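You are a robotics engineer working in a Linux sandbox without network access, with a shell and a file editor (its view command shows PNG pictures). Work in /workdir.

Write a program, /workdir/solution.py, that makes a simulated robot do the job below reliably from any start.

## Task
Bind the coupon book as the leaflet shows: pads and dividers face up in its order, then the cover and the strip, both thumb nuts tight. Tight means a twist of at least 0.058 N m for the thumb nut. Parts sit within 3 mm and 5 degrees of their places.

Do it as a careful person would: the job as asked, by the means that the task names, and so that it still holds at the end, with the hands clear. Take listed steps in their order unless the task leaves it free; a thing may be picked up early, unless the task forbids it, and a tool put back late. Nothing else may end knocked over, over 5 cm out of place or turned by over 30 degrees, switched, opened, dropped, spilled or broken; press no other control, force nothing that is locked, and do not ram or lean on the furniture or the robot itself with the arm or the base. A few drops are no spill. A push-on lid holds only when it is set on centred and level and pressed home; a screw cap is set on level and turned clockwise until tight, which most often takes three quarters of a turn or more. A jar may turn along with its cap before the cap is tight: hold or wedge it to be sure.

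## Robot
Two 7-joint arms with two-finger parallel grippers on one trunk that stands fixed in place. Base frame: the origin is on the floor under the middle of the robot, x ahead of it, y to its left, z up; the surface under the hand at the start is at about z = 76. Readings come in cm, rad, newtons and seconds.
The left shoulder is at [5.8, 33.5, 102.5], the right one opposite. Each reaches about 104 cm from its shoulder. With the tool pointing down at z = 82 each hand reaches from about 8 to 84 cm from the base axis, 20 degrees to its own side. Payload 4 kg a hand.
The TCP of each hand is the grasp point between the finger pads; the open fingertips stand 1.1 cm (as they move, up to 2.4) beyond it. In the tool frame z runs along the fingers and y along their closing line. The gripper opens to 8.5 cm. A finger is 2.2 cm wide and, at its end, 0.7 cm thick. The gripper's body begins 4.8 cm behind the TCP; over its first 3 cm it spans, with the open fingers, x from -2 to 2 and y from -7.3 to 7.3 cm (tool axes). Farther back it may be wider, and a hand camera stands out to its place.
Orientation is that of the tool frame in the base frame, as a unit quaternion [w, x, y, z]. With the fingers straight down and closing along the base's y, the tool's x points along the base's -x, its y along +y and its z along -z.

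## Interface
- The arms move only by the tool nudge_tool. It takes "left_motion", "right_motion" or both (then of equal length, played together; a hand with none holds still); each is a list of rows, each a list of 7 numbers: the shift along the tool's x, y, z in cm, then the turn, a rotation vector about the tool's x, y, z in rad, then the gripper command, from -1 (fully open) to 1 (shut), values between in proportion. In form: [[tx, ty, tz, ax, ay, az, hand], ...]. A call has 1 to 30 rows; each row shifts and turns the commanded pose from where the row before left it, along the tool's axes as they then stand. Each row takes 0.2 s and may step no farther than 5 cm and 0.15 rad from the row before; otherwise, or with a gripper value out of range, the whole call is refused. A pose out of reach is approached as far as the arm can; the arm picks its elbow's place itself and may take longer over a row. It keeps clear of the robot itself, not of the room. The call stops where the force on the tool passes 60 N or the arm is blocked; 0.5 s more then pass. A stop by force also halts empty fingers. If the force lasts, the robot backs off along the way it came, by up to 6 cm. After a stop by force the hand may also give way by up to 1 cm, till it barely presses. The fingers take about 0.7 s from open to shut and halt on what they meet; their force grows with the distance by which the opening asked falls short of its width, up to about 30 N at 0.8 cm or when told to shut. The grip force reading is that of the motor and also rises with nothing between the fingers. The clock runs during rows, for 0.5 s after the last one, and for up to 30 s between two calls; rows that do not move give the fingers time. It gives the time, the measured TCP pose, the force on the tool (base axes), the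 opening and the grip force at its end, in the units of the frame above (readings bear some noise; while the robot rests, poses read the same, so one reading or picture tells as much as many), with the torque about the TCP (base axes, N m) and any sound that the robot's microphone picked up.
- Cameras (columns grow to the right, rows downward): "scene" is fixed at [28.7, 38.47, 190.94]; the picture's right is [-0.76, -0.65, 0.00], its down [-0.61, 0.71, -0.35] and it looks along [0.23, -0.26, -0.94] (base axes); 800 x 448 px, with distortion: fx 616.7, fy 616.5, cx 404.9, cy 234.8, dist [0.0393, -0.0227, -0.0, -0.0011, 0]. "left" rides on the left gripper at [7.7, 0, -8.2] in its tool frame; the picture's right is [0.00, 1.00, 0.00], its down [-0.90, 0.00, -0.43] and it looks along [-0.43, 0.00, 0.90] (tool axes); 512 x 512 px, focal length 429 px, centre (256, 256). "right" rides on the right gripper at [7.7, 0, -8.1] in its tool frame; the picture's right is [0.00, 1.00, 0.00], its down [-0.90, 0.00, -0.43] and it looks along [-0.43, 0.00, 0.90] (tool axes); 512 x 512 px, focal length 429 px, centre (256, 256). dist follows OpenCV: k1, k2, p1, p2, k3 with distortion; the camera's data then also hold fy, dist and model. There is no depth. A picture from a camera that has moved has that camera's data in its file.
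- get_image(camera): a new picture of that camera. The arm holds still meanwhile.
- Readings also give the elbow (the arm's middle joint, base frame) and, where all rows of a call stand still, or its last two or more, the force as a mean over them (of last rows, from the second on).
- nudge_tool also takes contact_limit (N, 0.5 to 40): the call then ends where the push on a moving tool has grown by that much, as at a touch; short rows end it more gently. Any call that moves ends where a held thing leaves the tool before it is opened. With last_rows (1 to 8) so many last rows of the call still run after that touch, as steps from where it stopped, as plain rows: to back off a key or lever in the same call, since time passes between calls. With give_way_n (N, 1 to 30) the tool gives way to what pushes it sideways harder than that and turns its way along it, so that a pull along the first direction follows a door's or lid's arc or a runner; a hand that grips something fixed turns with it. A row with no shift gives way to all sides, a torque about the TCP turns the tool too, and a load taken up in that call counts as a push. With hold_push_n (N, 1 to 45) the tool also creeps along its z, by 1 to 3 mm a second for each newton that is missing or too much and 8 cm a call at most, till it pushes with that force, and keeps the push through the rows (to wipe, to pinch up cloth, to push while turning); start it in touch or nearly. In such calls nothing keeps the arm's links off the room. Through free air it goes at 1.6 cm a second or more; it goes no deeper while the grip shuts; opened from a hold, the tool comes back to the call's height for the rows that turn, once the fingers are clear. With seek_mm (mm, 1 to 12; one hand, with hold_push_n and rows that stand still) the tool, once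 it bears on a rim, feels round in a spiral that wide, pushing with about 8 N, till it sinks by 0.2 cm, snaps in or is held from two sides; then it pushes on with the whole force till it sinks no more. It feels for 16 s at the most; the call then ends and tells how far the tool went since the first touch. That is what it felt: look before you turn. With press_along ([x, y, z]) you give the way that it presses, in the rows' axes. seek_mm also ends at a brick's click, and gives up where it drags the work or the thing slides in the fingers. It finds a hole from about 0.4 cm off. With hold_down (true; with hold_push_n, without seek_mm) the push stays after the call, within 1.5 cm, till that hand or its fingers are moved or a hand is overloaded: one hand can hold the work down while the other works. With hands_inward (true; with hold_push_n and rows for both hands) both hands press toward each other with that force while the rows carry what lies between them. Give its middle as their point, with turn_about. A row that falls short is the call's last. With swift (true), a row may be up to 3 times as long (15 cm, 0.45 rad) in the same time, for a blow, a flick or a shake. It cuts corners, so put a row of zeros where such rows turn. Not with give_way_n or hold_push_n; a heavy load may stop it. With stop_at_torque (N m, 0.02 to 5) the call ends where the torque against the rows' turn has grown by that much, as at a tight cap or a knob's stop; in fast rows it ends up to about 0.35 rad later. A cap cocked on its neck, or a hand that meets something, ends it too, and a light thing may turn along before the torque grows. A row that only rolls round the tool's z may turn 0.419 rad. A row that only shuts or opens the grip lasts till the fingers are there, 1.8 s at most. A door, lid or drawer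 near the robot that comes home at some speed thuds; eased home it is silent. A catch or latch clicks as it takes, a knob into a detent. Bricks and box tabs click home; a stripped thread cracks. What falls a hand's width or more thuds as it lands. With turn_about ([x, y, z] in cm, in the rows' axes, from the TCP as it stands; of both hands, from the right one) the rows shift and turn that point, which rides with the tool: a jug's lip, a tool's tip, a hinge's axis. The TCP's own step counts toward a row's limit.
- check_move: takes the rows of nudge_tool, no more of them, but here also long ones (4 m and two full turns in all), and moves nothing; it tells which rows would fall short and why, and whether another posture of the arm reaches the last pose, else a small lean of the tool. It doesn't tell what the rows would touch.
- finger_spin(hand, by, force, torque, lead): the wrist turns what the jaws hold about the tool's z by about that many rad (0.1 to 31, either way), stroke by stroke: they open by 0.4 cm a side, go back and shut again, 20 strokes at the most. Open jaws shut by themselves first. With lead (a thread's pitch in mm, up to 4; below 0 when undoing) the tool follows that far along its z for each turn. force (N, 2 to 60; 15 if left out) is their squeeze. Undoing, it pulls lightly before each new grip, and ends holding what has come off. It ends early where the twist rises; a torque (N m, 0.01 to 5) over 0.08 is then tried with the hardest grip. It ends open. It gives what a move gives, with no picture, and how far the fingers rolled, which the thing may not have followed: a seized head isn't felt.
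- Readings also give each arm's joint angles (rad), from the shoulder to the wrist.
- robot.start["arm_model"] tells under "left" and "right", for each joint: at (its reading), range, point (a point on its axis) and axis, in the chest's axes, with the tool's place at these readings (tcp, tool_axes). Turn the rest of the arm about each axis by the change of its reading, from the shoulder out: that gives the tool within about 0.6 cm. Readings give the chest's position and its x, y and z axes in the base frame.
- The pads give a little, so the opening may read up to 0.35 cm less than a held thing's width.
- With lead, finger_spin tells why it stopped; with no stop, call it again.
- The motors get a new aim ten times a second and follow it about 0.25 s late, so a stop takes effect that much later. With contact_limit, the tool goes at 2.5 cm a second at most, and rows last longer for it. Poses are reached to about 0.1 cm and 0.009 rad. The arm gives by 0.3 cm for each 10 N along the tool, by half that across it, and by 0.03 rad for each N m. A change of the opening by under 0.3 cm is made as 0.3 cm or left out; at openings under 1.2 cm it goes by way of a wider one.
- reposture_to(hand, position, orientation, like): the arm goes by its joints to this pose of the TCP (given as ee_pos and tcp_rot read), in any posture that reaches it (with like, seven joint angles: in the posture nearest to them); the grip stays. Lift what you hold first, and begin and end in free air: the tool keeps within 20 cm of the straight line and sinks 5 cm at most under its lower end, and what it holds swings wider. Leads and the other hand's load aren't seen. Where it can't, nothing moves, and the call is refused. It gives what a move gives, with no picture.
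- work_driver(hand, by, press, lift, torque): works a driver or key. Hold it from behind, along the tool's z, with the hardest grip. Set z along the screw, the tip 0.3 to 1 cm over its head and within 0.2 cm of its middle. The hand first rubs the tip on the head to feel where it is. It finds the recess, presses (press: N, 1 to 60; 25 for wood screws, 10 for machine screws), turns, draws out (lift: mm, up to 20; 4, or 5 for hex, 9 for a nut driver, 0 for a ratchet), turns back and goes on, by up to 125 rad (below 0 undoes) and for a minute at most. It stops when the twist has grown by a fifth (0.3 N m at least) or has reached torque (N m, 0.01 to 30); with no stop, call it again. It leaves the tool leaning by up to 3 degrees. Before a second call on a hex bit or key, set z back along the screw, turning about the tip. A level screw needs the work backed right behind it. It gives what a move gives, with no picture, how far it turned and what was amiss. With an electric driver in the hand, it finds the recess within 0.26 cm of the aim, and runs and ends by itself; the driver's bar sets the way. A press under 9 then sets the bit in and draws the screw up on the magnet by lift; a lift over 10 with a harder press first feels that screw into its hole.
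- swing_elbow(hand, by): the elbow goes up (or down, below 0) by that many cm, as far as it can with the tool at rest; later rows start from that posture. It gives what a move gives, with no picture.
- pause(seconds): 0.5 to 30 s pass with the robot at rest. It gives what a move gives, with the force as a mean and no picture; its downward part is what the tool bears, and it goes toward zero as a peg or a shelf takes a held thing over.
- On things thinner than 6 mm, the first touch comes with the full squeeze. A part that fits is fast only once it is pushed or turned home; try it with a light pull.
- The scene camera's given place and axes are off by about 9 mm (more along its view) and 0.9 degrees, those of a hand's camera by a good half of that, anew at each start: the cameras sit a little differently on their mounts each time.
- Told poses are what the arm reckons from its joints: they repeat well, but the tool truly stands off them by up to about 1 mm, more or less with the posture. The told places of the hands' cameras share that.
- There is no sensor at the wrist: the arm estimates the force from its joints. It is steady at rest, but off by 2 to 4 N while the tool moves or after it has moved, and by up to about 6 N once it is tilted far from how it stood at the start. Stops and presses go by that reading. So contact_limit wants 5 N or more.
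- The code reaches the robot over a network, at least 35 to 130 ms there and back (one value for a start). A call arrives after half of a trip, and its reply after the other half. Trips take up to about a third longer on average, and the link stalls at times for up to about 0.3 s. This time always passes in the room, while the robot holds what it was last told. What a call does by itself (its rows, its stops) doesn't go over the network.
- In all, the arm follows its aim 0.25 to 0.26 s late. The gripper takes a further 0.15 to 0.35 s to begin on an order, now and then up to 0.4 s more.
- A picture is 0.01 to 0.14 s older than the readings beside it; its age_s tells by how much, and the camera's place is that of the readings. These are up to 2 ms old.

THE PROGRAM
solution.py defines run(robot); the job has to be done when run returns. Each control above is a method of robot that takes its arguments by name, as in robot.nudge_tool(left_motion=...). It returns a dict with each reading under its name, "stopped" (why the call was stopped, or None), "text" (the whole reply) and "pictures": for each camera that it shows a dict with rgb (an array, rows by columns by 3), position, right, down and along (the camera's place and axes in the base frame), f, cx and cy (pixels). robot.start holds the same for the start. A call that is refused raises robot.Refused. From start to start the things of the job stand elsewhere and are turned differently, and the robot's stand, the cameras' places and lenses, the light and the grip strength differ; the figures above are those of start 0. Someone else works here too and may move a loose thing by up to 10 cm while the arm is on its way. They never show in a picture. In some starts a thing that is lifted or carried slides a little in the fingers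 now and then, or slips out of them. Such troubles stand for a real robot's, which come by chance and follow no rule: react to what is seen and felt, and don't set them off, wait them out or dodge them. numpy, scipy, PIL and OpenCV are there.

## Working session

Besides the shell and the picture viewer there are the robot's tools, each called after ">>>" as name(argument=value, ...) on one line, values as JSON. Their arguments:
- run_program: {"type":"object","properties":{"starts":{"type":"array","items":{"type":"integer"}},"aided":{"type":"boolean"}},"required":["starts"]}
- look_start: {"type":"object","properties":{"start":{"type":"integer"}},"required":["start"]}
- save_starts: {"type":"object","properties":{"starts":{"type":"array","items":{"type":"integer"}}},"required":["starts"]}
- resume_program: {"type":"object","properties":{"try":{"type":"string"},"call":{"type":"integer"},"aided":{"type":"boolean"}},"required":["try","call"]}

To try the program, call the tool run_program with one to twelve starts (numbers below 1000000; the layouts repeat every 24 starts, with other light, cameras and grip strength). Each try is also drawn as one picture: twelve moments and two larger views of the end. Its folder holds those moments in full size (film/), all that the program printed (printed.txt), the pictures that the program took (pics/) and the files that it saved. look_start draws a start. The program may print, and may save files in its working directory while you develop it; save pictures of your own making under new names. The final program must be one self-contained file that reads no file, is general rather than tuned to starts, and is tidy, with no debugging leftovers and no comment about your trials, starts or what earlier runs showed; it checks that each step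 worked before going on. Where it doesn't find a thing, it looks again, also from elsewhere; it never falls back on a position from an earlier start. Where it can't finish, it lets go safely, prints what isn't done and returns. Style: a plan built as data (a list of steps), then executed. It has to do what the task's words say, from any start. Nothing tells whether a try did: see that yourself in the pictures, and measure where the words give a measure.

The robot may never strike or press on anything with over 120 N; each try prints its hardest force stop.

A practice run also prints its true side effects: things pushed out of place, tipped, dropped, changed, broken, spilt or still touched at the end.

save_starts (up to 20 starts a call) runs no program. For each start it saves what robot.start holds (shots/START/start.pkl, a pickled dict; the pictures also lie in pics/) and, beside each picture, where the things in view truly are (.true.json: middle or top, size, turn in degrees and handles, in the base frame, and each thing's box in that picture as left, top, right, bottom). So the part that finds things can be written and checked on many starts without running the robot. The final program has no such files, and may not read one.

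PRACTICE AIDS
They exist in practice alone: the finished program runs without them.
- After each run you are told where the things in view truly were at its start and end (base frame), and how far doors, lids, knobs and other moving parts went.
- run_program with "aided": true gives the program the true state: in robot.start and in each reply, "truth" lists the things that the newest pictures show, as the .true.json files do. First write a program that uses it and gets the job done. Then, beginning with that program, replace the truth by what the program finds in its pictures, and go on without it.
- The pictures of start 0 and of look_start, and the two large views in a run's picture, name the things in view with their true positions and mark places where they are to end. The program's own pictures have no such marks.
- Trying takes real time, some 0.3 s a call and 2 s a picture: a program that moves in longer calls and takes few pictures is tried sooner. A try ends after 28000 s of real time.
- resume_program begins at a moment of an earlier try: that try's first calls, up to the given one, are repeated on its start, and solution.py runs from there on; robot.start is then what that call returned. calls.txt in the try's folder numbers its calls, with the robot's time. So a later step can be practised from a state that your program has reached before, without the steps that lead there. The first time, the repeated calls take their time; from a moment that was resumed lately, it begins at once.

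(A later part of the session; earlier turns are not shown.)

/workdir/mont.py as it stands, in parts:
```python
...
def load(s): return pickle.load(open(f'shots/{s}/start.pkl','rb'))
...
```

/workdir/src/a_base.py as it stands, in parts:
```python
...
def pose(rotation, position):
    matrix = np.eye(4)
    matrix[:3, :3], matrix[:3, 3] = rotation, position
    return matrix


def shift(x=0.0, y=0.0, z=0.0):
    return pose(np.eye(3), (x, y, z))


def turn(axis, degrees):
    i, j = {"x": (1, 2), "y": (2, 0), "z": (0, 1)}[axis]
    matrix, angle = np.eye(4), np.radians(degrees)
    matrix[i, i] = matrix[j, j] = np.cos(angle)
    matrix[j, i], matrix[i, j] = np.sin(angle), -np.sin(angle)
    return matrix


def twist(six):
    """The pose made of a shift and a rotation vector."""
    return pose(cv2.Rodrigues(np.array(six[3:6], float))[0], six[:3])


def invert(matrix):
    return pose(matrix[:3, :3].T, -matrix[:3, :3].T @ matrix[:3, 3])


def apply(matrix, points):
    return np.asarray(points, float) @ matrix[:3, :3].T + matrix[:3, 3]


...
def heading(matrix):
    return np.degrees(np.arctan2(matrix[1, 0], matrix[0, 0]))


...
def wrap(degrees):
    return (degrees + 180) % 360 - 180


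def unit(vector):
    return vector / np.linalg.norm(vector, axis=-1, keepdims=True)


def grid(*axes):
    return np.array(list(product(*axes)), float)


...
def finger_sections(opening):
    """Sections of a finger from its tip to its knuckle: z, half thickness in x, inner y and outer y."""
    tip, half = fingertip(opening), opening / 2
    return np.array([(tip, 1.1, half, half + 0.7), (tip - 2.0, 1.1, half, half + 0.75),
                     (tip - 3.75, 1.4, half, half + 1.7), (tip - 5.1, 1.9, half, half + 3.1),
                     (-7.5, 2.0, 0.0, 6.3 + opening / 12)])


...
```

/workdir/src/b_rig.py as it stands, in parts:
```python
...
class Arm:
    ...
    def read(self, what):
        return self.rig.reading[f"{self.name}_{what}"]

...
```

```bash
cd /workdir; cat > src/c_vision.py <<'EOF'


# ---------------------------------------------------------------- pictures

def camera_pose(picture):
    axes = np.transpose([picture["right"], picture["down"], picture["along"]])
    return pose(Rotation.from_matrix(axes).as_matrix(), picture["position"])


def sample(image, pixels):
    """The image's values at these places, of any shape that ends in (column, row)."""
    flat = np.asarray(pixels, "f4").reshape(-1, 2)
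    padded = np.vstack([flat, np.zeros((-len(flat) % 512, 2), "f4")]).reshape(-1, 512, 2)
    values = cv2.remap(image, padded, None, cv2.INTER_LINEAR, borderMode=cv2.BORDER_REPLICATE)
    return values.reshape(-1, *image.shape[2:])[:len(flat)].reshape(*np.shape(pixels)[:-1], *image.shape[2:])


class View:
    """A picture with its camera's place and a mask of what the hand leaves in sight."""

    def __init__(self, picture, arm=None):
        self.arm = arm
        self.image = cv2.GaussianBlur(picture["rgb"].astype("f4"), (0, 0), 0.7)
        self.told = camera_pose(picture)
        self.focal = np.array([picture["f"], picture.get("fy", picture["f"])])
        self.centre = np.array([picture["cx"], picture["cy"]]) - 0.5
        self.bend = np.asarray(picture.get("dist", np.zeros(5)), float)
        self.clear = np.zeros(self.image.shape[:2], "u1")
        self.clear[3:-3, 3:-3] = 1
        if arm:
            self.tool = pose(self.told[:3, :3] @ arm.mount[:3, :3].T, arm.read("ee_pos"))
            for solid in finger_solids(arm.read("width")):
                self.hide(apply(self.tool, solid), 4 if arm.calibrated else 16)

    @property
    def camera(self):
        return self.tool @ self.arm.mount @ self.arm.mount_error if self.arm else self.told

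    def project(self, points, camera=None):
        local = apply(invert(self.camera if camera is None else camera), points)
        flat = np.clip(local[..., :2] / np.maximum(local[..., 2:], 0.5), -3, 3)
        if self.bend.any():
            square = np.minimum((flat ** 2).sum(-1, keepdims=True), 1)
            flat = flat * (1 + self.bend[0] * square + self.bend[1] * square ** 2)
        return flat * self.focal + self.centre

    def hide(self, points, margin):
        """Masks what a convex solid covers."""
        hull = cv2.convexHull(np.round(self.project(points)).astype("i4"))
        cv2.fillConvexPoly(self.clear, hull, 0)
        cv2.polylines(self.clear, [hull], True, 0, 2 * margin)

    def sees(self, pixels):
        size = np.array(self.clear.shape[::-1]) - 1
        index = np.clip(np.round(pixels), 0, size).astype(int)
        return self.clear[index[..., 1], index[..., 0]] > 0

    def colours(self, points):
        """The colours of those of the points that are in sight."""
        pixels = self.project(points)
        return sample(self.image, pixels)[self.sees(pixels)]

    def from_above(self, frame, length, width, step):
        """The picture laid on the frame's xy plane, centred on its origin, and where that is valid."""
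        xs, ys = np.meshgrid(map_axis(length, step), map_axis(width, step))
        pixels = self.project(apply(frame, np.dstack([xs, ys, 0 * xs])))
        blur = step * self.focal[0] / abs(self.camera[2, 3] - frame[2, 3]) / 3
        return sample(cv2.GaussianBlur(self.image, (0, 0), max(blur, 0.1)), pixels), self.sees(pixels)


def map_axis(size, step):
    return np.arange(-round(size / 2 / step), round(size / 2 / step) + 1) * step


def finger_solids(opening):
    sections = finger_sections(opening)
    return [np.vstack([grid((-thick, thick), (side * inner, side * outer), (z,))
                       for z, thick, inner, outer in sections[k:k + 2]])
            for side in (-1, 1) for k in range(len(sections) - 1)]


# ---------------------------------------------------------------- fitting edges
# A shape is a function of the eye's place in the thing's frame. It returns one row for each point on an
# edge seen from there: the point, the edge's direction and a weight.

def segment(a, b, count, weight=1.0):
    a, b = np.array(a, float), np.array(b, float)
    along = (np.arange(count)[:, None] + 1) / (count + 1)
    return np.c_[a + along * (b - a), np.tile(unit(b - a), (count, 1)), np.full(count, weight)]


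def arc(centre, radius, middle, half, count, weight=1.0):
    angles = middle + half * (2 * (np.arange(count) + 0.5) / count - 1)
    cos, sin = np.cos(angles), np.sin(angles)
    return np.c_[centre + radius * np.c_[cos, sin, 0 * cos], -sin, cos, 0 * cos, np.full(count, weight)]


def rim(part, eye, near=True, far=True, weight=1.0):
    """The silhouette of a flat part: lower edges on the sides that face the eye, upper ones on the others."""
    corners = np.array([(-1, -1), (1, -1), (1, 1), (-1, 1)]) * (part.length / 2, part.width / 2)
    edges = [np.zeros((0, 7))]
    for a, b in zip(corners, np.roll(corners, -1, 0)):
        facing = (eye[:2] - a) @ (b[1] - a[1], a[0] - b[0]) > 0
        if near if facing else far:
            z = 0 if facing == (eye[2] > 0) else part.thick
            edges.append(segment((*a, z), (*b, z), int(8 + 2 * np.linalg.norm(b - a)), weight))
    return np.vstack(edges)


def holes(part, eye):
    z = part.thick * (eye[2] > 0)
    return np.vstack([arc(np.array([x, part.hole_y, z]), HOLE_RADIUS, 0, np.pi, 12, 0.6) for x in (-HOLE_X, HOLE_X)])


def flanks(foot, radius, height, eye, count):
    """The two sides of an upright cylinder."""
    bearing = np.arctan2(*(eye - foot)[1::-1])
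    sides = [foot + radius * np.array([np.cos(a), np.sin(a), 0]) for a in (bearing - np.pi / 2, bearing + np.pi / 2)]
    return np.vstack([segment(side, side + height * UP, count) for side in sides])


def posts(eye, above):
    return np.vstack([flanks(np.array([x, BACK.hole_y, above + 0.1]), POST_RADIUS, POST_HEIGHT - above - 0.3, eye, 12)
                      for x in (-HOLE_X, HOLE_X)])


def part_shape(part):
    if part is BACK:
        return book_shape([])
    return lambda eye: np.vstack([rim(part, eye), holes(part, eye)])


def stack_height(layers):
    return BACK.thick + sum(part.thick for part in layers)


def book_shape(layers):
    """The back cover with its posts and what lies on it."""
    def shape(eye):
        edges = [rim(BACK, eye, far=not layers), posts(eye, stack_height(layers))]
        for index in range(len(layers))[-2 if STRIP in layers else -1:]:
            origin = np.array([0, BACK.hole_y - layers[index].hole_y, stack_height(layers[:index])])
            strip = layers[index] is STRIP
            edges.append(rim(layers[index], eye - origin, near=strip, weight=0.4) + np.r_[origin, np.zeros(4)])
        return np.vstack(edges)
    return shape


def nut_shape(eye):
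    bearing = np.arctan2(eye[1], eye[0])
    return np.vstack([arc(np.zeros(3), NUT_RADIUS, bearing, np.pi / 2, 14),
                      flanks(np.zeros(3), NUT_RADIUS, NUT_SHOULDER, eye, 3),
                      arc(NUT_SHOULDER * UP, NUT_RADIUS, bearing + np.pi, np.pi / 2, 14, 0.5),
                      arc(NUT_HEIGHT * UP, NUT_TOP_RADIUS, 0, np.pi, 20)])


def nearest_edges(view, pixels, normals, reach):
    """How far along each normal the most telling edge lies, and its contrast; mere shading counts for less."""
    offsets = np.arange(-np.ceil(reach) - 1, np.ceil(reach) + 1.1, 0.5)
    line = pixels[:, None] + offsets[:, None] * normals[:, None]
    sideways = (normals[:, ::-1] * (1, -1))[:, None]
    profile = sum(sample(view.image, line + k * sideways) for k in (-1, 0, 1)) / 3 + 6
    change, shade = profile[:, 3:] - profile[:, :-3], unit(profile[:, 3:] + profile[:, :-3])
    strength = np.sqrt(np.maximum((change ** 2).sum(2) - 0.88 * (change * shade).sum(2) ** 2, 0))
    strength /= profile.mean((1, 2))[:, None]
    offsets = offsets[:-3] + 0.75
    before, here, after = strength[:, :-2], strength[:, 1:-1], strength[:, 2:]
    merit = np.sqrt(here) * (here >= before) * (here > after) * np.exp(-0.7 * (offsets[1:-1] / reach) ** 2)
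    rows, best = np.arange(len(pixels)), merit.argmax(1)
    a, b, c = before[rows, best], here[rows, best], after[rows, best]
    fine = np.clip(0.25 * (a - c) / np.minimum(a - 2 * b + c, -1e-6), -0.25, 0.25)
    return offsets[1:-1][best] + fine, b * (merit[rows, best] > 0)


class Match:
    """A shape's points in one view, each paired with the edge found near it."""

    def __init__(self, view, shape, placed, reach):
        self.view = view
        eye = apply(invert(placed), view.camera[:3, 3])
        edges = shape(eye)
        pixels = view.project(apply(placed, edges[:, :3]))
        along = view.project(apply(placed, edges[:, :3] + 0.01 * edges[:, 3:6])) - pixels
        normals = unit(along + 1e-9)[:, ::-1] * (1, -1)
        seen = view.sees(pixels) & (np.linalg.norm(along, axis=1) > 0.002 * view.focal[0] / np.linalg.norm(eye))
        self.points, self.normals, self.weights = edges[seen, :3], normals[seen], edges[seen, 6]
        self.in_sight = self.weights.sum() / edges[:, 6].sum()
        self.reach = max(2.5, reach * view.focal[0] / np.linalg.norm(eye))
        self.offsets, contrast = np.zeros(0), np.zeros(0)
        if seen.any():
            self.offsets, contrast = nearest_edges(view, pixels[seen], self.normals, self.reach)
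        self.targets = pixels[seen] + self.offsets[:, None] * self.normals
        self.trust = np.clip((contrast - 0.015) / 0.04, 0, 1)

    def misses(self, placed, camera=None):
        pixels = self.view.project(apply(placed, self.points), camera)
        return ((pixels - self.targets) * self.normals).sum(1) * self.weights * self.trust / max(0.5, self.reach / 6)


@dataclass
class Fit:
    pose: np.ndarray
    support: float
    in_sight: float

    def good(self, support=0.6, in_sight=0.5):
        return self.support >= support and self.in_sight >= in_sight


FLAT = (2, 2, 0.3, 1e-4, 1e-4, 0.3)
ON_BOARD = (2, 2, 0.01, 1e-4, 1e-4, 0.3)
FREE = (2, 2, 2, 0.2, 0.2, 0.3)
UPRIGHT = (2, 2, 0.02, 1e-4, 1e-4, 1e-4)
WIDE, NARROW = (0.9, 0.6, 0.35, 0.2, 0.1, 0.06), (0.3, 0.15, 0.08, 0.05)


def solve(misses, leeway):
    """The small change, within its leeway, that leaves the fewest misses."""
    found = least_squares(lambda x: np.r_[misses(x * leeway), x], np.zeros(len(leeway)), loss="cauchy",
                          x_scale="jac", diff_step=1e-4, max_nfev=12)
    return found.x * leeway


def judge(shape, placed, views):
    """How much of the shape is in sight, and how much of that lies on edges."""
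    matches = [Match(view, shape, placed, 0) for view in views]
    agreed = sum((m.weights * m.trust * (np.abs(m.offsets) < 1.3)).sum() for m in matches)
    return Fit(placed, agreed / max(sum(m.weights.sum() for m in matches), 1e-6), max(m.in_sight for m in matches))


def fit(shape, start, views, leeway, reaches=WIDE):
    """Moves the shape from its start onto the edges in the views."""
    placed, change = start, np.zeros(6)
    for reach in reaches:
        matches = [Match(view, shape, placed, reach) for view in views]
        if sum(len(m.points) for m in matches) < 8:
            break
        change = gauss_newton(lambda x: np.concatenate([m.misses(start @ twist(x)) for m in matches]), change, leeway)
        placed = start @ twist(change)
    return judge(shape, placed, views)


def gauss_newton(misses, x, leeway):
    """Robust least squares; leeway tells how far from zero each unknown is likely to lie."""
    prior = 1 / np.square(leeway)
    for _ in range(4):
        now = misses(x)
        jacobian = np.transpose([(misses(x + 1e-5 * axis) - now) / 1e-5 for axis in np.eye(len(x))])
        weighted = jacobian.T / (1 + now ** 2)
        x = x - np.linalg.solve(weighted @ jacobian + np.diag(prior), weighted @ now + prior * x)
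    return x


# ---------------------------------------------------------------- finding things

def slid(image, dx, dy):
    """The image as read dx columns and dy rows further on."""
    return cv2.warpAffine(image, np.float32([[1, 0, -dx], [0, 1, -dy]]), image.shape[1::-1])


def find_rectangles(view, frame, length, width, part, yaws, step=0.2, least=0.45):
    """Level poses, best first, at which edges in the frame's plane form the part's outline."""
    image, valid = view.from_above(frame, length, width, step)
    if not valid.any():
        return []
    logs = np.log(image + 12)
    features = (logs - 0.5 * logs.mean(2, keepdims=True)).astype("f4")
    valid = cv2.erode(valid.astype("u1"), np.ones((3, 3)))[..., None]
    rows, columns = np.nonzero(valid[..., 0])
    slopes = [cv2.Sobel(features, -1, *order, scale=0.25) * valid for order in ((1, 0), (0, 1))]
    middle = (np.array(valid.shape[1::-1]) - 1) / 2
    found = []
    for yaw in yaws if len(rows) else ():
        spin = turn("z", yaw)[:2, :2]
        spread = (np.c_[columns, rows][::7] - middle) @ spin
        low = spread.min(0) - 2
        to_map, size = np.c_[spin, spin @ low + middle], tuple((spread.max(0) + 3 - low).astype(int).tolist())
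        dx, dy = (cv2.warpAffine(spin[0, k] * slopes[0] + spin[1, k] * slopes[1], to_map, size,
                                 flags=cv2.INTER_LINEAR | cv2.WARP_INVERSE_MAP) for k in (0, 1))
        dx, dy = (np.linalg.norm(cv2.blur(d, box), axis=2) for d, box in ((dx, (1, 5)), (dy, (5, 1))))
        ends = cv2.blur(cv2.dilate(np.clip((dx - dy) / 0.12, 0, 1), np.ones((1, 3))), (1, int(part.width / step) - 1))
        sides = cv2.blur(cv2.dilate(np.clip((dy - dx) / 0.12, 0, 1), np.ones((3, 1))), (int(part.length / step) - 1, 1))
        score = np.prod([slid(ends, k * part.length / 2 / step, 0) + 0.1 for k in (-1, 1)]
                        + [slid(sides, 0, k * part.width / 2 / step) + 0.1 for k in (-1, 1)], 0) ** 0.25 - 0.1
        score = cv2.GaussianBlur(score, (0, 0), 0.6)
        for row, column in zip(*np.nonzero((score > least) & (score == cv2.dilate(score, np.ones((7, 7)))))):
            found.append((score[row, column], (to_map @ (column, row, 1) - middle) * step, yaw))
    kept = []
    for score, place, yaw in sorted(found, key=lambda f: -f[0]):
        if all(np.linalg.norm(place - other) > 0.9 or abs(wrap(2 * (yaw - turned))) > 30 for other, turned in kept):
            kept.append((place, yaw))
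    return [frame @ shift(*place, -part.thick) @ turn("z", yaw) for place, yaw in kept]


def hole_contrast(part, placed, views):
    """How much the places of the holes differ from the face around them; the lesser of the two."""
    contrasts = []
    for x in (-HOLE_X, HOLE_X):
        centre, each = np.array([x, part.hole_y, part.thick]), []
        for view in views:
            inner, outer = (view.colours(apply(placed, arc(centre, radius, 0, np.pi, 12)[:, :3])) for radius in (0.17, 0.5))
            if len(inner) == len(outer) == 12:
                each.append(np.median(np.linalg.norm(np.log(inner + 12) - np.log(np.median(outer, 0) + 12), axis=1)))
        contrasts += [np.max(each)] if each else []
    return min(contrasts, default=0.0)


def holes_to_the_back(part, placed, views):
    return max((placed, placed @ turn("z", 180)), key=lambda option: hole_contrast(part, option, views))


def find_board(views, about, reach, step):
    """The board's pose, as a light rectangle on a dark top, within reach of the pose about; and its edges' share seen."""
    best = None
    for yaw in np.linspace(-4, 4, 9) * step:
        frame = about @ turn("z", yaw)
        size = BOARD_LENGTH + 2 * reach[0] + 4, BOARD_WIDTH + 2 * reach[1] + 4
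        rises = 0
        for view in views:
            image, valid = view.from_above(frame, *size, step)
            light = np.log(image.min(2) + 12) * cv2.erode(valid.astype("u1"), np.ones((1, 1)))
            usable = cv2.erode(valid.astype("u1"), np.ones((5, 5)))
            dx, dy = (cv2.GaussianBlur(cv2.Sobel(light, -1, *order, scale=0.25), (3, 3), 0) * usable for order in ((1, 0), (0, 1)))
            rises = np.maximum(rises, np.clip(np.array([dx, -dx, dy, -dy]) / 0.5, 0, 1))
        ends = [slid(cv2.blur(rises[k], (1, int(BOARD_WIDTH / step))), side * BOARD_LENGTH / 2 / step, 0)
                for k, side in ((0, -1), (1, 1))]
        sides = [slid(cv2.blur(rises[k], (int(BOARD_LENGTH / step), 1)), 0, side * BOARD_WIDTH / 2 / step)
                 for k, side in ((2, -1), (3, 1))]
        xs, ys = np.meshgrid(map_axis(size[0], step), map_axis(size[1], step))
        score = sum(ends + sides) / 4 * (np.abs(xs) <= reach[0]) * (np.abs(ys) <= reach[1])
        peak = np.unravel_index(score.argmax(), score.shape)
        if best is None or score[peak] > best[1]:
            best = frame @ shift(xs[peak], ys[peak]), score[peak]
    return best
EOF
cat > dv.py <<'EOF'
import pickle,json,glob,sys,time,types,numpy as np
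np.set_printoptions(precision=2,suppress=True,linewidth=200)
exec(''.join(open(f).read() for f in sorted(glob.glob('/workdir/src/[a-y]_*.py'))))
class FakeRobot:
    def __init__(s,start): s.start=start
def start_views(st):
    rig=Rig(FakeRobot(st)); return rig,[View(st['pictures']['scene'])]+[View(st['pictures'][a.name],a) for a in rig.arms]
def draw(view,items,scale=1):
    im=np.clip(view.image,0,255).astype('u1')[:,:,::-1].copy(); im[view.clear==0]//=2
    im=cv2.resize(im,None,fx=scale,fy=scale,interpolation=cv2.INTER_CUBIC)
    for shape,P,col in items:
        e=shape(apply(invert(P),view.camera[:3,3]))
        for p in view.project(apply(P,e[:,:3])): cv2.circle(im,tuple((((p+.5)*scale-.5)*16).astype(int).tolist()),14,col,-1,cv2.LINE_AA,4)
    return im
def sheet(ims,cols,s=1):
    ims=[cv2.resize(i,None,fx=s,fy=s,interpolation=cv2.INTER_AREA) if s!=1 else i for i in ims]
    H=max(i.shape[0] for i in ims);W=max(i.shape[1] for i in ims); out=np.zeros((H*-(-len(ims)//cols),W*cols,3),'u1')
    for k,i in enumerate(ims): out[k//cols*H:k//cols*H+i.shape[0],k%cols*W:k%cols*W+i.shape[1]]=i
    cv2.imwrite('/workdir/tmp/a.png',out)
def truths(s):
    d={}
    for f in glob.glob(f'/workdir/shots/{s}/pics/*.true.json'):
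        t=json.load(open(f)); t=t if isinstance(t,list) else t.get('things',t)
        for x in t: d[x['name']]=x
    return d
def true_board(s):
    t=truths(s)['binding strip']; return shift(*t['centre'][:2],76.6)@turn('z',t['yaw'])@shift(18,-9.2)
EOF
cat > tmp/t_first.py <<'EOF'
exec(open('/workdir/dv.py').read())
for s in range(28):
    st=pickle.load(open(f'shots/{s}/start.pkl','rb')); rig,views=start_views(st); t0=time.time(); part=LAYERS[0]; B=true_board(s); out=[]
    found=[]
    for v in views:
        c=find_rectangles(v,shift(50,25,77.8),100,160,part,range(0,180,4),.25)
        o=[]
        for P in c[:14]:
            f=fit(part_shape(part),holes_to_the_back(part,P,[v]),[v],(2,2,.5,1e-4,1e-4,.3),NARROW); hc=hole_contrast(part,f.pose,[v]); L=invert(B)@f.pose
            on=abs(L[0,3])<43 and abs(L[1,3])<13 and abs(wrap(2*heading(L)))<10
            o.append(f"{'+' if on else 'X'}{f.support:.1f}/{hc:.1f}")
        out.append(' '.join(o))
    print(s,'%.1fs'%(time.time()-t0),' | '.join(out))
EOF
python3 tmp/t_first.py
```

```text
0 6.1s +1.0/0.7 +1.0/0.5 +1.0/0.5 +1.0/0.5 +1.0/0.3 +1.0/0.3 +0.9/0.3 +1.0/0.2 X0.8/0.0 X0.8/0.0 X0.6/0.0 +0.9/0.2 X0.7/0.1 +0.6/0.0 | X0.6/0.1 X0.4/0.1 X0.5/0.2 X0.6/0.1 X0.4/0.1 X0.4/0.0 X0.5/0.4 X0.6/0.1 X0.6/0.0 X0.3/0.1 X0.4/0.0 X0.6/0.0 X0.6/0.3 X0.6/0.1 | +1.0/1.3 +0.8/0.9 +0.9/0.6 +0.8/1.0 +1.0/0.6 X0.8/0.1 X0.6/0.0 X0.5/0.0 X0.7/0.2 +0.7/0.0 X0.4/0.0 +0.8/0.1 X0.5/0.0 X0.4/0.1
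1 6.0s +1.0/0.7 +1.0/0.7 +1.0/0.6 +1.0/0.6 +0.9/0.3 +1.0/0.5 +1.0/0.5 +1.0/0.3 +1.0/0.2 X0.8/0.0 X0.5/0.1 X0.8/0.0 X0.7/0.0 +0.9/0.2 | +1.0/1.9 +0.8/1.2 +0.9/0.1 X0.7/0.1 X0.5/0.1 +0.5/0.0 X0.7/0.1 X0.4/0.1 X0.5/0.0 X0.3/0.0 X0.4/0.0 X0.4/0.5 +1.0/1.7 X0.3/0.0 | +0.9/1.8 +0.7/0.0 X0.6/0.0 X0.6/0.1 X0.5/0.0 X0.4/0.0 X0.3/0.0 X0.6/0.2 X0.6/0.1 X0.7/0.1 X0.3/0.0 X0.7/0.1 X0.4/0.0 X0.6/0.1
2 7.9s +1.0/1.0 +1.0/0.7 +1.0/0.7 +1.0/0.6 X0.5/0.2 +1.0/0.6 +0.9/0.4 +1.0/0.6 X0.8/0.0 +1.0/0.4 X0.6/0.0 X0.5/0.0 X0.6/0.0 +0.6/0.1 | +0.9/0.6 +1.0/0.5 +0.9/0.6 +0.6/0.0 +0.8/0.0 +1.0/0.9 X0.7/0.0 +0.4/0.1 X0.3/0.1 X0.3/0.0 X0.3/0.0 X0.5/0.1 X0.5/0.0 X0.5/0.1 | +1.0/1.5 +0.9/1.4 +1.0/0.8 X0.6/0.1 +0.7/0.1 X0.6/0.0 X0.4/0.1 X0.4/0.1 X0.7/0.1 X0.4/0.1 X0.7/0.8 X0.6/0.0 X0.5/0.0 X0.4/0.0
3 6.7s +1.0/0.6 +1.0/0.3 +1.0/0.4 +1.0/0.4 +1.0/0.4 +1.0/0.2 +1.0/0.3 +0.9/0.2 +0.9/0.1 +1.0/0.3 X0.6/0.0 X0.6/0.0 X0.7/0.1 X0.5/0.0 | X0.6/0.1 X0.5/0.1 X0.6/0.1 X0.5/0.0 X0.5/0.1 X0.5/0.0 X0.6/0.0 X0.4/0.0 X0.5/0.1 X0.5/0.0 X0.7/0.0 X0.5/0.0 X0.6/0.1 X0.5/0.1 | +1.0/1.8 +0.9/1.5 +1.0/1.1 +1.0/0.6 +0.7/0.1 +1.0/2.0 X0.6/0.1 X0.4/0.2 X0.4/0.1 X0.3/0.0 X0.5/0.1 X0.7/0.4 X0.5/0.1 X0.4/0.1
4 5.1s +1.0/0.6 +1.0/0.5 +1.0/0.5 +1.0/0.4 X0.6/0.1 +1.0/0.2 +1.0/0.1 X0.8/0.1 X0.8/0.0 X0.8/0.0 X0.7/0.0 X0.8/0.1 +0.9/0.2 X0.7/0.1 | +0.7/0.2 +1.0/1.4 +0.9/1.7 +0.7/0.7 X0.8/0.1 X0.3/0.6 X0.4/0.7 X0.4/0.0 X0.4/0.0 X0.3/0.0 X0.6/0.0 X0.3/0.1 X0.4/0.0 X0.4/0.3 | +0.9/2.2 X0.8/0.1 X0.5/0.0 X0.5/0.0 X0.5/0.1 X0.5/0.1 X0.5/0.0 X0.4/0.1 X0.6/0.1 X0.4/0.0 X0.7/0.1 X0.4/0.1 X0.3/0.0 X0.6/0.1
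5 6.4s +1.0/0.5 +1.0/0.5 +1.0/0.4 +0.9/0.3 +1.0/0.5 +1.0/0.5 +0.9/0.2 X0.5/0.0 X0.6/0.0 +1.0/0.3 X0.5/0.0 X0.7/0.1 X0.8/0.1 +0.7/0.0 | +0.9/0.2 +0.9/0.7 +0.9/0.6 X0.7/0.1 X0.4/0.4 X0.4/0.0 X0.5/0.1 X0.4/0.1 X0.4/0.1 X0.4/0.1 X0.7/0.1 X0.3/0.0 X0.3/0.4 X0.4/0.3 | +1.0/1.8 +0.7/0.5 +1.0/0.7 X0.4/0.1 X0.6/0.1 X0.7/0.1 X0.6/0.2 +0.4/0.0 X0.5/0.1 X0.4/0.1 X0.6/0.0 X0.5/0.1 X0.3/0.1 X0.3/0.0
6 6.8s +1.0/0.1 +1.0/0.1 +0.9/0.8 +0.9/0.3 +1.0/0.8 +0.9/0.6 +0.9/0.1 +0.8/0.3 +0.7/0.2 X0.5/0.1 +0.6/0.5 +0.9/0.1 X0.6/0.3 X0.5/0.1 | +1.0/0.5 +1.0/1.3 +1.0/0.8 X0.7/0.0 X0.6/0.1 X0.6/0.0 +0.6/0.0 X0.6/0.0 X0.6/0.0 X0.5/0.0 X0.6/0.2 X0.6/0.0 X0.5/0.1 X0.6/0.2 | +1.0/1.1 +0.7/1.5 X0.5/0.0 X0.5/0.0 +0.6/0.1 X0.4/0.0 +0.8/0.0 X0.4/0.0 +0.6/0.0 X0.4/0.0 X0.4/0.0 X0.6/0.1 X0.4/0.0 X0.4/0.1
7 5.0s +1.0/0.7 +1.0/0.9 +1.0/1.0 +1.0/0.3 +1.0/0.8 +1.0/0.4 +1.0/0.4 +1.0/0.5 X0.8/0.0 +1.0/0.5 X0.8/0.2 X0.7/0.0 X0.5/0.0 X0.7/0.3 | +1.0/1.4 +0.9/1.0 X0.6/0.1 X0.7/0.0 +0.8/1.1 X0.5/0.1 X0.5/0.5 +0.4/0.0 X0.4/0.3 +0.9/1.2 X0.5/0.0 X0.4/0.0 X0.6/0.0 X0.6/0.1 | +1.0/1.9 +1.0/2.3 +0.9/1.2 +0.8/1.8 +1.0/0.6 +0.6/0.1 X0.7/0.0 X0.4/0.1 X0.4/0.1 X0.6/0.2 +0.5/0.0 X0.7/0.0 X0.5/0.0 X0.5/0.1
8 8.7s +1.0/0.7 +1.0/0.7 +0.6/0.4 +1.0/0.3 +0.9/0.1 +0.8/0.1 +0.7/0.5 +0.9/0.8 X0.5/0.0 +0.8/0.1 +0.7/0.1 X0.6/0.1 +0.6/0.0 X0.6/0.1 | +0.8/0.9 +1.0/0.8 X0.3/0.1 X0.5/0.2 X0.4/0.1 X0.4/0.1 X0.5/0.0 X0.5/0.1 X0.4/0.1 +0.5/0.1 X0.3/0.0 X0.5/0.0 X0.4/0.1 X0.2/0.0 | +1.0/1.4 +0.7/1.8 X0.4/0.0 X0.6/0.0 +0.7/0.1 X0.6/0.0 X0.5/0.0 X0.3/0.0 +0.5/0.1 X0.6/0.0 X0.7/0.2 X0.5/0.0 X0.6/0.0 X0.6/0.0
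9 10.3s +1.0/0.9 +0.8/0.8 +0.8/0.9 +1.0/0.4 +0.8/0.6 +1.0/0.2 +0.8/0.7 +1.0/0.1 X0.8/0.1 X0.8/0.2 X0.7/0.1 X0.7/0.3 X0.7/0.0 X0.5/0.0 | +1.0/1.2 +1.0/1.4 +0.9/0.5 +1.0/0.8 X0.7/0.0 X0.6/0.2 X0.5/0.0 X0.7/0.1 X0.3/0.0 X0.6/0.0 X0.6/0.0 X0.6/0.1 X0.6/0.1 X0.7/0.1 | +1.0/2.5 +1.0/2.3 +1.0/1.2 X0.6/0.1 +1.0/0.8 X0.7/0.0 X0.8/0.1 X0.7/0.1 +0.5/0.0 X0.5/0.0 X0.8/0.1 X0.8/0.1 +0.4/0.0 X0.5/0.1
10 5.6s +1.0/0.9 +0.9/0.3 +0.8/0.6 +1.0/0.1 +0.9/0.5 +0.9/0.1 +0.9/0.3 +1.0/0.2 +1.0/0.7 +0.9/0.0 X0.6/0.0 X0.7/0.0 +0.6/0.2 +0.5/0.0 | +0.9/0.1 +0.8/1.1 +0.7/0.0 X0.8/0.1 +0.8/0.7 X0.6/0.2 X0.4/0.8 X0.4/0.0 X0.6/0.1 X0.6/0.4 X0.6/0.1 X0.5/0.2 X0.4/0.0 X0.6/0.2 | +0.8/2.1 +0.9/2.0 X0.8/0.1 X0.7/0.1 X0.8/0.1 X0.5/0.1 X0.4/0.0 X0.5/0.0 X0.3/0.0 X0.6/0.0 +1.0/1.4 X0.6/0.1 X0.3/0.2 X0.4/0.0
11 4.6s +1.0/0.7 +1.0/0.8 +0.9/0.3 +1.0/0.6 +1.0/0.7 +1.0/0.4 +1.0/0.3 +1.0/0.5 +1.0/0.4 X0.8/0.0 X0.8/0.0 X0.6/0.0 X0.8/0.2 X0.6/0.0 | +0.9/1.5 +0.8/0.8 +0.9/1.1 X0.7/0.1 X0.4/0.6 X0.5/0.1 X0.4/0.0 X0.7/0.2 X0.6/0.5 X0.6/0.2 X0.4/0.0 X0.5/0.0 +0.9/0.5 X0.5/0.0 | +1.0/1.5 +1.0/1.2 +0.9/0.9 +0.9/1.3 +1.0/0.6 +0.6/0.1 X0.5/0.1 +0.7/0.0 X0.6/0.0 X0.6/0.2 X0.7/0.6 X0.4/0.1 X0.6/0.1 X0.5/0.0
12 6.1s +1.0/0.4 +1.0/0.4 +1.0/0.3 +1.0/0.3 +1.0/0.3 +1.0/0.3 +1.0/0.2 +0.9/0.2 X0.8/0.0 X0.7/0.1 X0.5/0.0 X0.6/0.0 +1.0/0.2 X0.6/0.0 | +0.8/0.6 +0.7/0.5 +0.9/0.4 +0.8/0.8 +0.9/1.0 X0.5/0.0 X0.4/0.1 X0.4/0.0 X0.5/0.1 X0.5/0.1 X0.3/0.0 X0.4/0.1 X0.6/0.1 X0.6/0.1 | +0.9/1.8 +0.9/1.2 +1.0/0.8 +0.5/0.2 X0.7/0.0 X0.3/0.0 +0.5/1.0 X0.7/0.0 X0.7/0.6 X0.5/0.0 +1.0/2.2 X0.4/0.3 X0.6/0.1 X0.7/0.0
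13 8.2s +1.0/0.5 +1.0/0.3 +1.0/0.3 +1.0/0.3 +1.0/0.3 +1.0/0.3 +1.0/0.3 +0.9/0.2 X0.7/0.0 X0.7/0.0 +0.6/0.0 X0.6/0.0 +0.9/0.1 X0.6/0.0 | +1.0/1.6 X0.6/0.0 X0.5/0.0 X0.6/0.2 X0.5/0.0 X0.6/0.1 X0.5/0.2 X0.5/0.3 X0.6/0.2 X0.4/0.2 +0.4/0.0 X0.6/0.3 X0.7/0.4 X0.5/0.0 | +1.0/2.0 +1.0/2.1 +1.0/1.1 X0.6/0.1 X0.5/0.1 +1.0/0.7 X0.6/0.0 +0.7/0.1 X0.7/0.1 X0.5/0.0 X0.4/0.0 X0.5/0.0 X0.6/0.1 X0.6/0.0
14 10.1s +1.0/0.8 +0.7/0.4 +0.8/0.5 +0.9/0.3 +1.0/0.7 +0.8/0.5 +0.9/0.0 X0.6/0.1 +0.8/0.1 X0.9/0.1 X0.6/0.1 +0.7/0.1 X0.7/0.0 X0.7/0.0 | +0.9/0.4 +1.0/1.0 X0.7/0.1 X0.7/0.1 X0.4/0.0 X0.7/0.1 +0.6/0.0 X0.5/0.0 X0.3/0.0 X0.4/0.1 X0.3/0.0 X0.4/0.0 X0.5/0.2 X0.4/0.1 | +1.0/0.9 +0.9/0.5 X0.3/0.0 X0.5/0.0 X0.6/0.0 X0.5/0.0 X0.3/0.0 +0.7/0.0 X0.5/0.1 X0.3/0.0 X0.5/0.0 X0.4/0.1 X0.5/0.1 X0.5/0.1
15 5.0s +1.0/0.9 +1.0/0.8 +1.0/0.8 +1.0/0.3 +0.8/1.0 +1.0/0.7 +1.0/0.6 +0.9/0.3 +1.0/0.8 X0.6/0.0 X0.6/0.0 +1.0/0.6 X0.6/0.0 +1.0/0.6 | +1.0/2.0 +0.9/1.2 X0.5/0.1 +0.6/0.1 X0.7/0.1 X0.4/0.0 X0.4/0.3 X0.5/0.0 X0.6/1.0 X0.3/0.0 X0.5/0.1 X0.3/0.0 X0.3/0.0 X0.4/0.1 | +0.9/2.2 +0.9/1.5 X0.7/0.0 X0.7/0.5 X0.6/0.0 X0.7/0.1 X0.4/0.1 X0.5/0.1 X0.6/0.0 X0.3/0.1 +1.0/0.9 X0.7/0.2 X0.3/0.1 X0.2/0.0
16 9.3s +0.9/0.8 +0.8/0.8 +0.9/0.7 +0.9/0.3 +0.7/0.0 +0.9/0.8 +0.7/0.1 +0.8/0.0 +0.8/0.0 X0.7/0.1 +0.9/0.1 X0.6/0.0 X0.6/0.1 X0.6/0.1 | +1.0/1.3 +0.9/0.6 +0.6/0.0 X0.7/0.1 +0.5/0.0 X0.7/0.0 X0.7/0.0 X0.7/0.2 X0.7/0.1 X0.6/0.0 X0.7/0.1 X0.6/0.7 X0.7/0.2 X0.8/0.2 | +1.0/1.0 X0.8/0.0 +0.7/0.6 X0.6/0.0 X0.6/0.0 X0.4/0.0 +0.7/0.0 X0.4/0.0 X0.5/0.0 X0.4/0.0 X0.4/0.0 X0.5/0.0 X0.5/0.0 X0.4/0.1
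17 8.9s +1.0/0.7 +1.0/0.6 +1.0/0.5 +0.9/0.3 +1.0/0.0 X0.9/0.1 +1.0/0.3 +1.0/0.7 X0.9/0.2 +1.0/0.1 +1.0/0.1 X0.7/0.1 X0.9/0.1 +0.9/0.0 | +1.0/0.8 +0.9/0.6 X0.7/0.0 X0.7/0.0 X0.5/0.1 X0.5/0.0 X0.6/0.0 X0.8/0.3 X0.9/0.5 X0.6/0.0 X0.5/0.0 X0.5/0.0 +0.6/0.0 X0.5/0.0 | +1.0/1.2 +0.7/0.1 +0.8/0.1 X0.5/0.1 X0.4/0.0 X0.5/0.0 X0.4/0.0 X0.6/0.0 X0.4/0.0 +0.3/0.1 X0.4/0.1 X0.7/0.3 X0.4/0.0 X0.5/0.0
18 8.8s +1.0/0.0 +1.0/0.1 +1.0/0.3 +0.9/0.4 +0.9/0.6 +1.0/1.1 +0.6/0.7 X0.6/0.2 +0.8/0.3 +0.8/0.1 +0.8/0.2 X0.6/0.0 +0.9/0.4 X0.4/0.1 | +1.0/1.3 +1.0/1.6 +1.0/1.2 +0.6/0.0 +1.0/0.8 +1.0/0.9 X0.5/0.0 X0.6/0.1 X0.6/0.1 X0.6/0.2 X0.5/0.0 X0.6/0.0 +0.5/0.1 X0.7/0.0 | +1.0/1.1 X0.3/0.0 +0.7/0.9 X0.7/0.0 X0.4/0.0 X0.3/0.0 X0.2/0.0 +0.4/0.1 +0.7/0.0 X0.3/0.0 X0.3/0.0 +0.5/0.1 X0.4/0.0 +0.4/0.0
19 5.1s +1.0/0.9 +1.0/0.8 +1.0/0.6 +0.9/0.4 +0.9/1.0 +1.0/0.7 +0.9/0.3 +1.0/0.5 X0.8/0.0 X0.8/0.0 +1.0/0.5 +1.0/0.4 X0.6/0.0 +0.7/0.0 | +0.9/0.5 +0.7/0.0 X0.4/0.6 +0.8/0.5 X0.7/0.1 X0.3/0.1 +0.8/1.0 X0.3/0.0 X0.3/0.0 X0.4/0.2 X0.6/0.1 X0.4/0.1 X0.5/0.1 X0.5/0.2 | +1.0/1.7 +0.9/1.2 +0.9/0.6 +0.8/1.3 +1.0/0.7 X0.6/0.1 +0.6/0.1 X0.7/0.2 +0.7/0.0 X0.3/0.5 X0.4/0.0 X0.5/0.0 X0.5/0.0 X0.4/0.1
20 5.2s +1.0/0.5 +1.0/0.4 +1.0/0.4 +1.0/0.3 X0.7/0.1 +1.0/0.3 +1.0/0.2 X0.8/0.1 X0.7/0.0 X0.8/0.0 X0.7/0.0 X0.8/0.1 +0.9/0.0 X0.7/0.0 | +0.9/1.5 +0.9/1.0 +0.9/0.9 +0.9/1.2 +0.9/0.6 X0.7/0.0 X0.4/0.6 X0.7/0.2 +0.4/0.0 X0.5/0.2 X0.5/0.2 X0.5/0.3 X0.4/0.0 X0.4/0.0 | +1.0/2.0 +0.9/1.3 +0.9/1.8 +1.0/0.8 X0.7/0.0 X0.4/0.1 X0.7/0.7 +1.0/2.6 +0.6/1.4 X0.5/0.1 X0.7/0.0 X0.4/0.3 X0.3/0.1 X0.4/0.1
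21 4.9s +1.0/1.1 +1.0/0.8 +1.0/0.6 +1.0/0.7 +0.9/0.4 +1.0/0.6 +0.9/0.7 +1.0/0.5 +0.9/0.1 X0.7/0.1 +1.0/0.5 X0.8/0.0 +0.4/0.0 X0.6/0.0 | +0.5/0.1 +0.9/0.6 +0.8/0.9 X0.7/0.0 X0.3/0.1 X0.4/0.1 X0.5/0.0 X0.3/0.0 X0.4/0.0 X0.4/0.5 +0.4/0.0 X0.5/0.2 X0.5/0.1 X0.5/0.1 | +1.0/1.8 +0.9/1.4 +0.9/1.2 +0.9/0.9 +1.0/0.6 +0.6/0.1 X0.7/0.0 +0.7/0.0 X0.4/0.0 X0.5/0.2 X0.4/0.1 X0.4/0.3 X0.7/0.6 X0.7/0.1
22 8.8s +1.0/0.6 +0.8/0.8 +0.8/0.8 +0.9/0.3 +1.0/0.3 +1.0/0.4 X0.9/0.1 +1.0/0.1 +0.8/1.0 +0.9/0.1 X0.8/0.0 +0.8/0.0 X0.8/0.0 X0.6/0.2 | +1.0/1.8 +1.0/1.8 +1.0/0.9 X0.4/0.0 X0.4/0.0 X0.5/0.0 X0.5/0.3 X0.6/0.2 X0.5/0.2 X0.3/0.0 X0.5/0.1 X0.6/0.0 X0.6/0.1 X0.4/0.2 | +1.0/1.5 X0.6/0.1 X0.3/0.0 +0.6/1.1 X0.4/0.0 X0.4/0.0 +0.5/0.1 X0.3/0.0 +1.0/1.3 X0.3/0.1 +0.6/0.0 X0.5/0.0 X0.4/0.0 X0.3/0.1
23 5.4s +1.0/0.9 +1.0/0.6 +1.0/0.5 +1.0/0.7 +1.0/0.5 +1.0/0.4 +1.0/0.5 +0.9/0.5 +0.9/0.3 +1.0/0.5 X0.6/0.0 X0.6/0.0 +1.0/0.5 X0.5/0.0 | X0.5/0.1 X0.3/0.0 X0.4/0.1 X0.5/0.1 X0.4/0.0 X0.4/0.1 X0.5/0.1 X0.4/0.0 X0.5/0.3 X0.5/0.0 X0.5/0.1 X0.5/0.0 X0.4/0.1 X0.5/0.0 | +0.9/2.1 +0.9/1.8 +1.0/1.5 X0.8/0.1 X0.6/0.2 X0.6/0.1 X0.4/0.1 X0.3/0.0 X0.4/0.1 X0.5/0.0 X0.5/0.0 X0.6/0.1 X0.4/0.1 X0.6/0.2
24 6.2s +1.0/0.6 +1.0/0.7 +1.0/0.7 +1.0/0.4 +0.9/0.3 +1.0/0.3 +1.0/0.3 +0.9/0.2 X0.7/0.1 X0.7/0.1 X0.7/0.0 +0.9/0.1 X0.7/0.1 X0.8/0.1 | +0.9/1.3 +0.9/0.9 +0.8/0.9 +0.8/0.7 X0.6/0.1 X0.4/0.0 X0.6/0.1 X0.4/0.5 X0.6/0.3 +0.9/0.7 X0.5/0.0 X0.4/0.0 X0.5/0.1 X0.6/0.3 | +0.9/1.5 +1.0/2.0 +0.9/0.8 +1.0/0.8 X0.6/0.1 X0.6/0.1 X0.5/0.0 X0.7/0.3 X0.5/0.0 +0.5/0.0 X0.6/0.0 X0.4/0.1 X0.4/0.8 X0.4/0.0
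25 5.6s +1.0/0.8 +1.0/0.5 +1.0/0.4 +1.0/0.4 +1.0/0.3 +1.0/0.5 +0.8/0.2 +1.0/0.4 X0.6/0.0 X0.7/0.0 X0.5/0.0 +0.7/0.1 X0.5/0.0 X0.7/0.2 | X0.6/0.0 X0.4/0.0 X0.5/0.1 X0.3/0.1 X0.3/0.0 X0.4/0.1 X0.5/0.2 X0.5/0.2 X0.7/0.1 X0.5/0.3 X0.4/0.2 X0.3/0.0 X0.5/0.1 X0.5/0.1 | +0.9/1.3 X0.7/0.0 X0.3/0.0 X0.7/0.2 +1.0/1.6 +1.0/1.2 X0.4/0.1 X0.6/0.1 X0.5/0.0 X0.4/0.1 X0.4/0.0 X0.6/0.1 X0.4/0.0 X0.5/0.1
26 5.2s +1.0/0.8 +1.0/0.7 +1.0/0.9 +1.0/0.7 +1.0/0.5 +1.0/0.5 X0.8/0.0 X0.8/0.0 +1.0/0.6 +0.6/0.0 X0.6/0.0 +0.9/0.5 X0.5/0.0 X0.6/0.1 | +0.9/0.9 +0.9/1.1 +0.9/0.1 X0.6/0.0 +0.7/0.0 X0.6/0.1 +0.6/0.0 X0.5/0.0 X0.5/0.0 X0.5/0.1 X0.3/0.1 X0.3/0.0 X0.4/0.5 X0.5/0.1 | +1.0/2.0 +0.9/1.3 +0.9/1.2 +1.0/0.6 +0.9/0.1 +1.0/2.5 X0.7/0.0 X0.3/0.0 X0.5/0.0 X0.6/0.1 X0.5/0.0 X0.6/0.0 X0.4/0.2 X0.7/0.7
27 5.8s +0.9/0.3 +0.9/0.8 +0.8/0.2 +1.0/0.3 +0.9/0.4 +0.9/0.3 +0.9/0.9 +0.9/0.3 X0.7/0.0 +0.9/0.4 +0.9/0.1 +1.0/0.1 X0.6/0.1 X0.6/0.0 | +0.9/1.5 +1.0/0.9 +0.9/1.1 +0.8/1.2 X0.5/0.1 X0.4/0.6 +0.4/0.0 X0.7/0.2 X0.5/0.1 X0.3/0.1 X0.4/0.0 X0.4/0.0 X0.6/0.1 X0.4/0.0 | +0.9/1.7 X0.6/0.1 +1.0/2.0 X0.5/0.0 X0.5/0.1 X0.4/0.1 X0.3/0.0 X0.4/0.1 X0.4/0.0 +1.0/1.2 X0.3/0.0 X0.2/0.0 X0.3/0.0 X0.3/0.0
```

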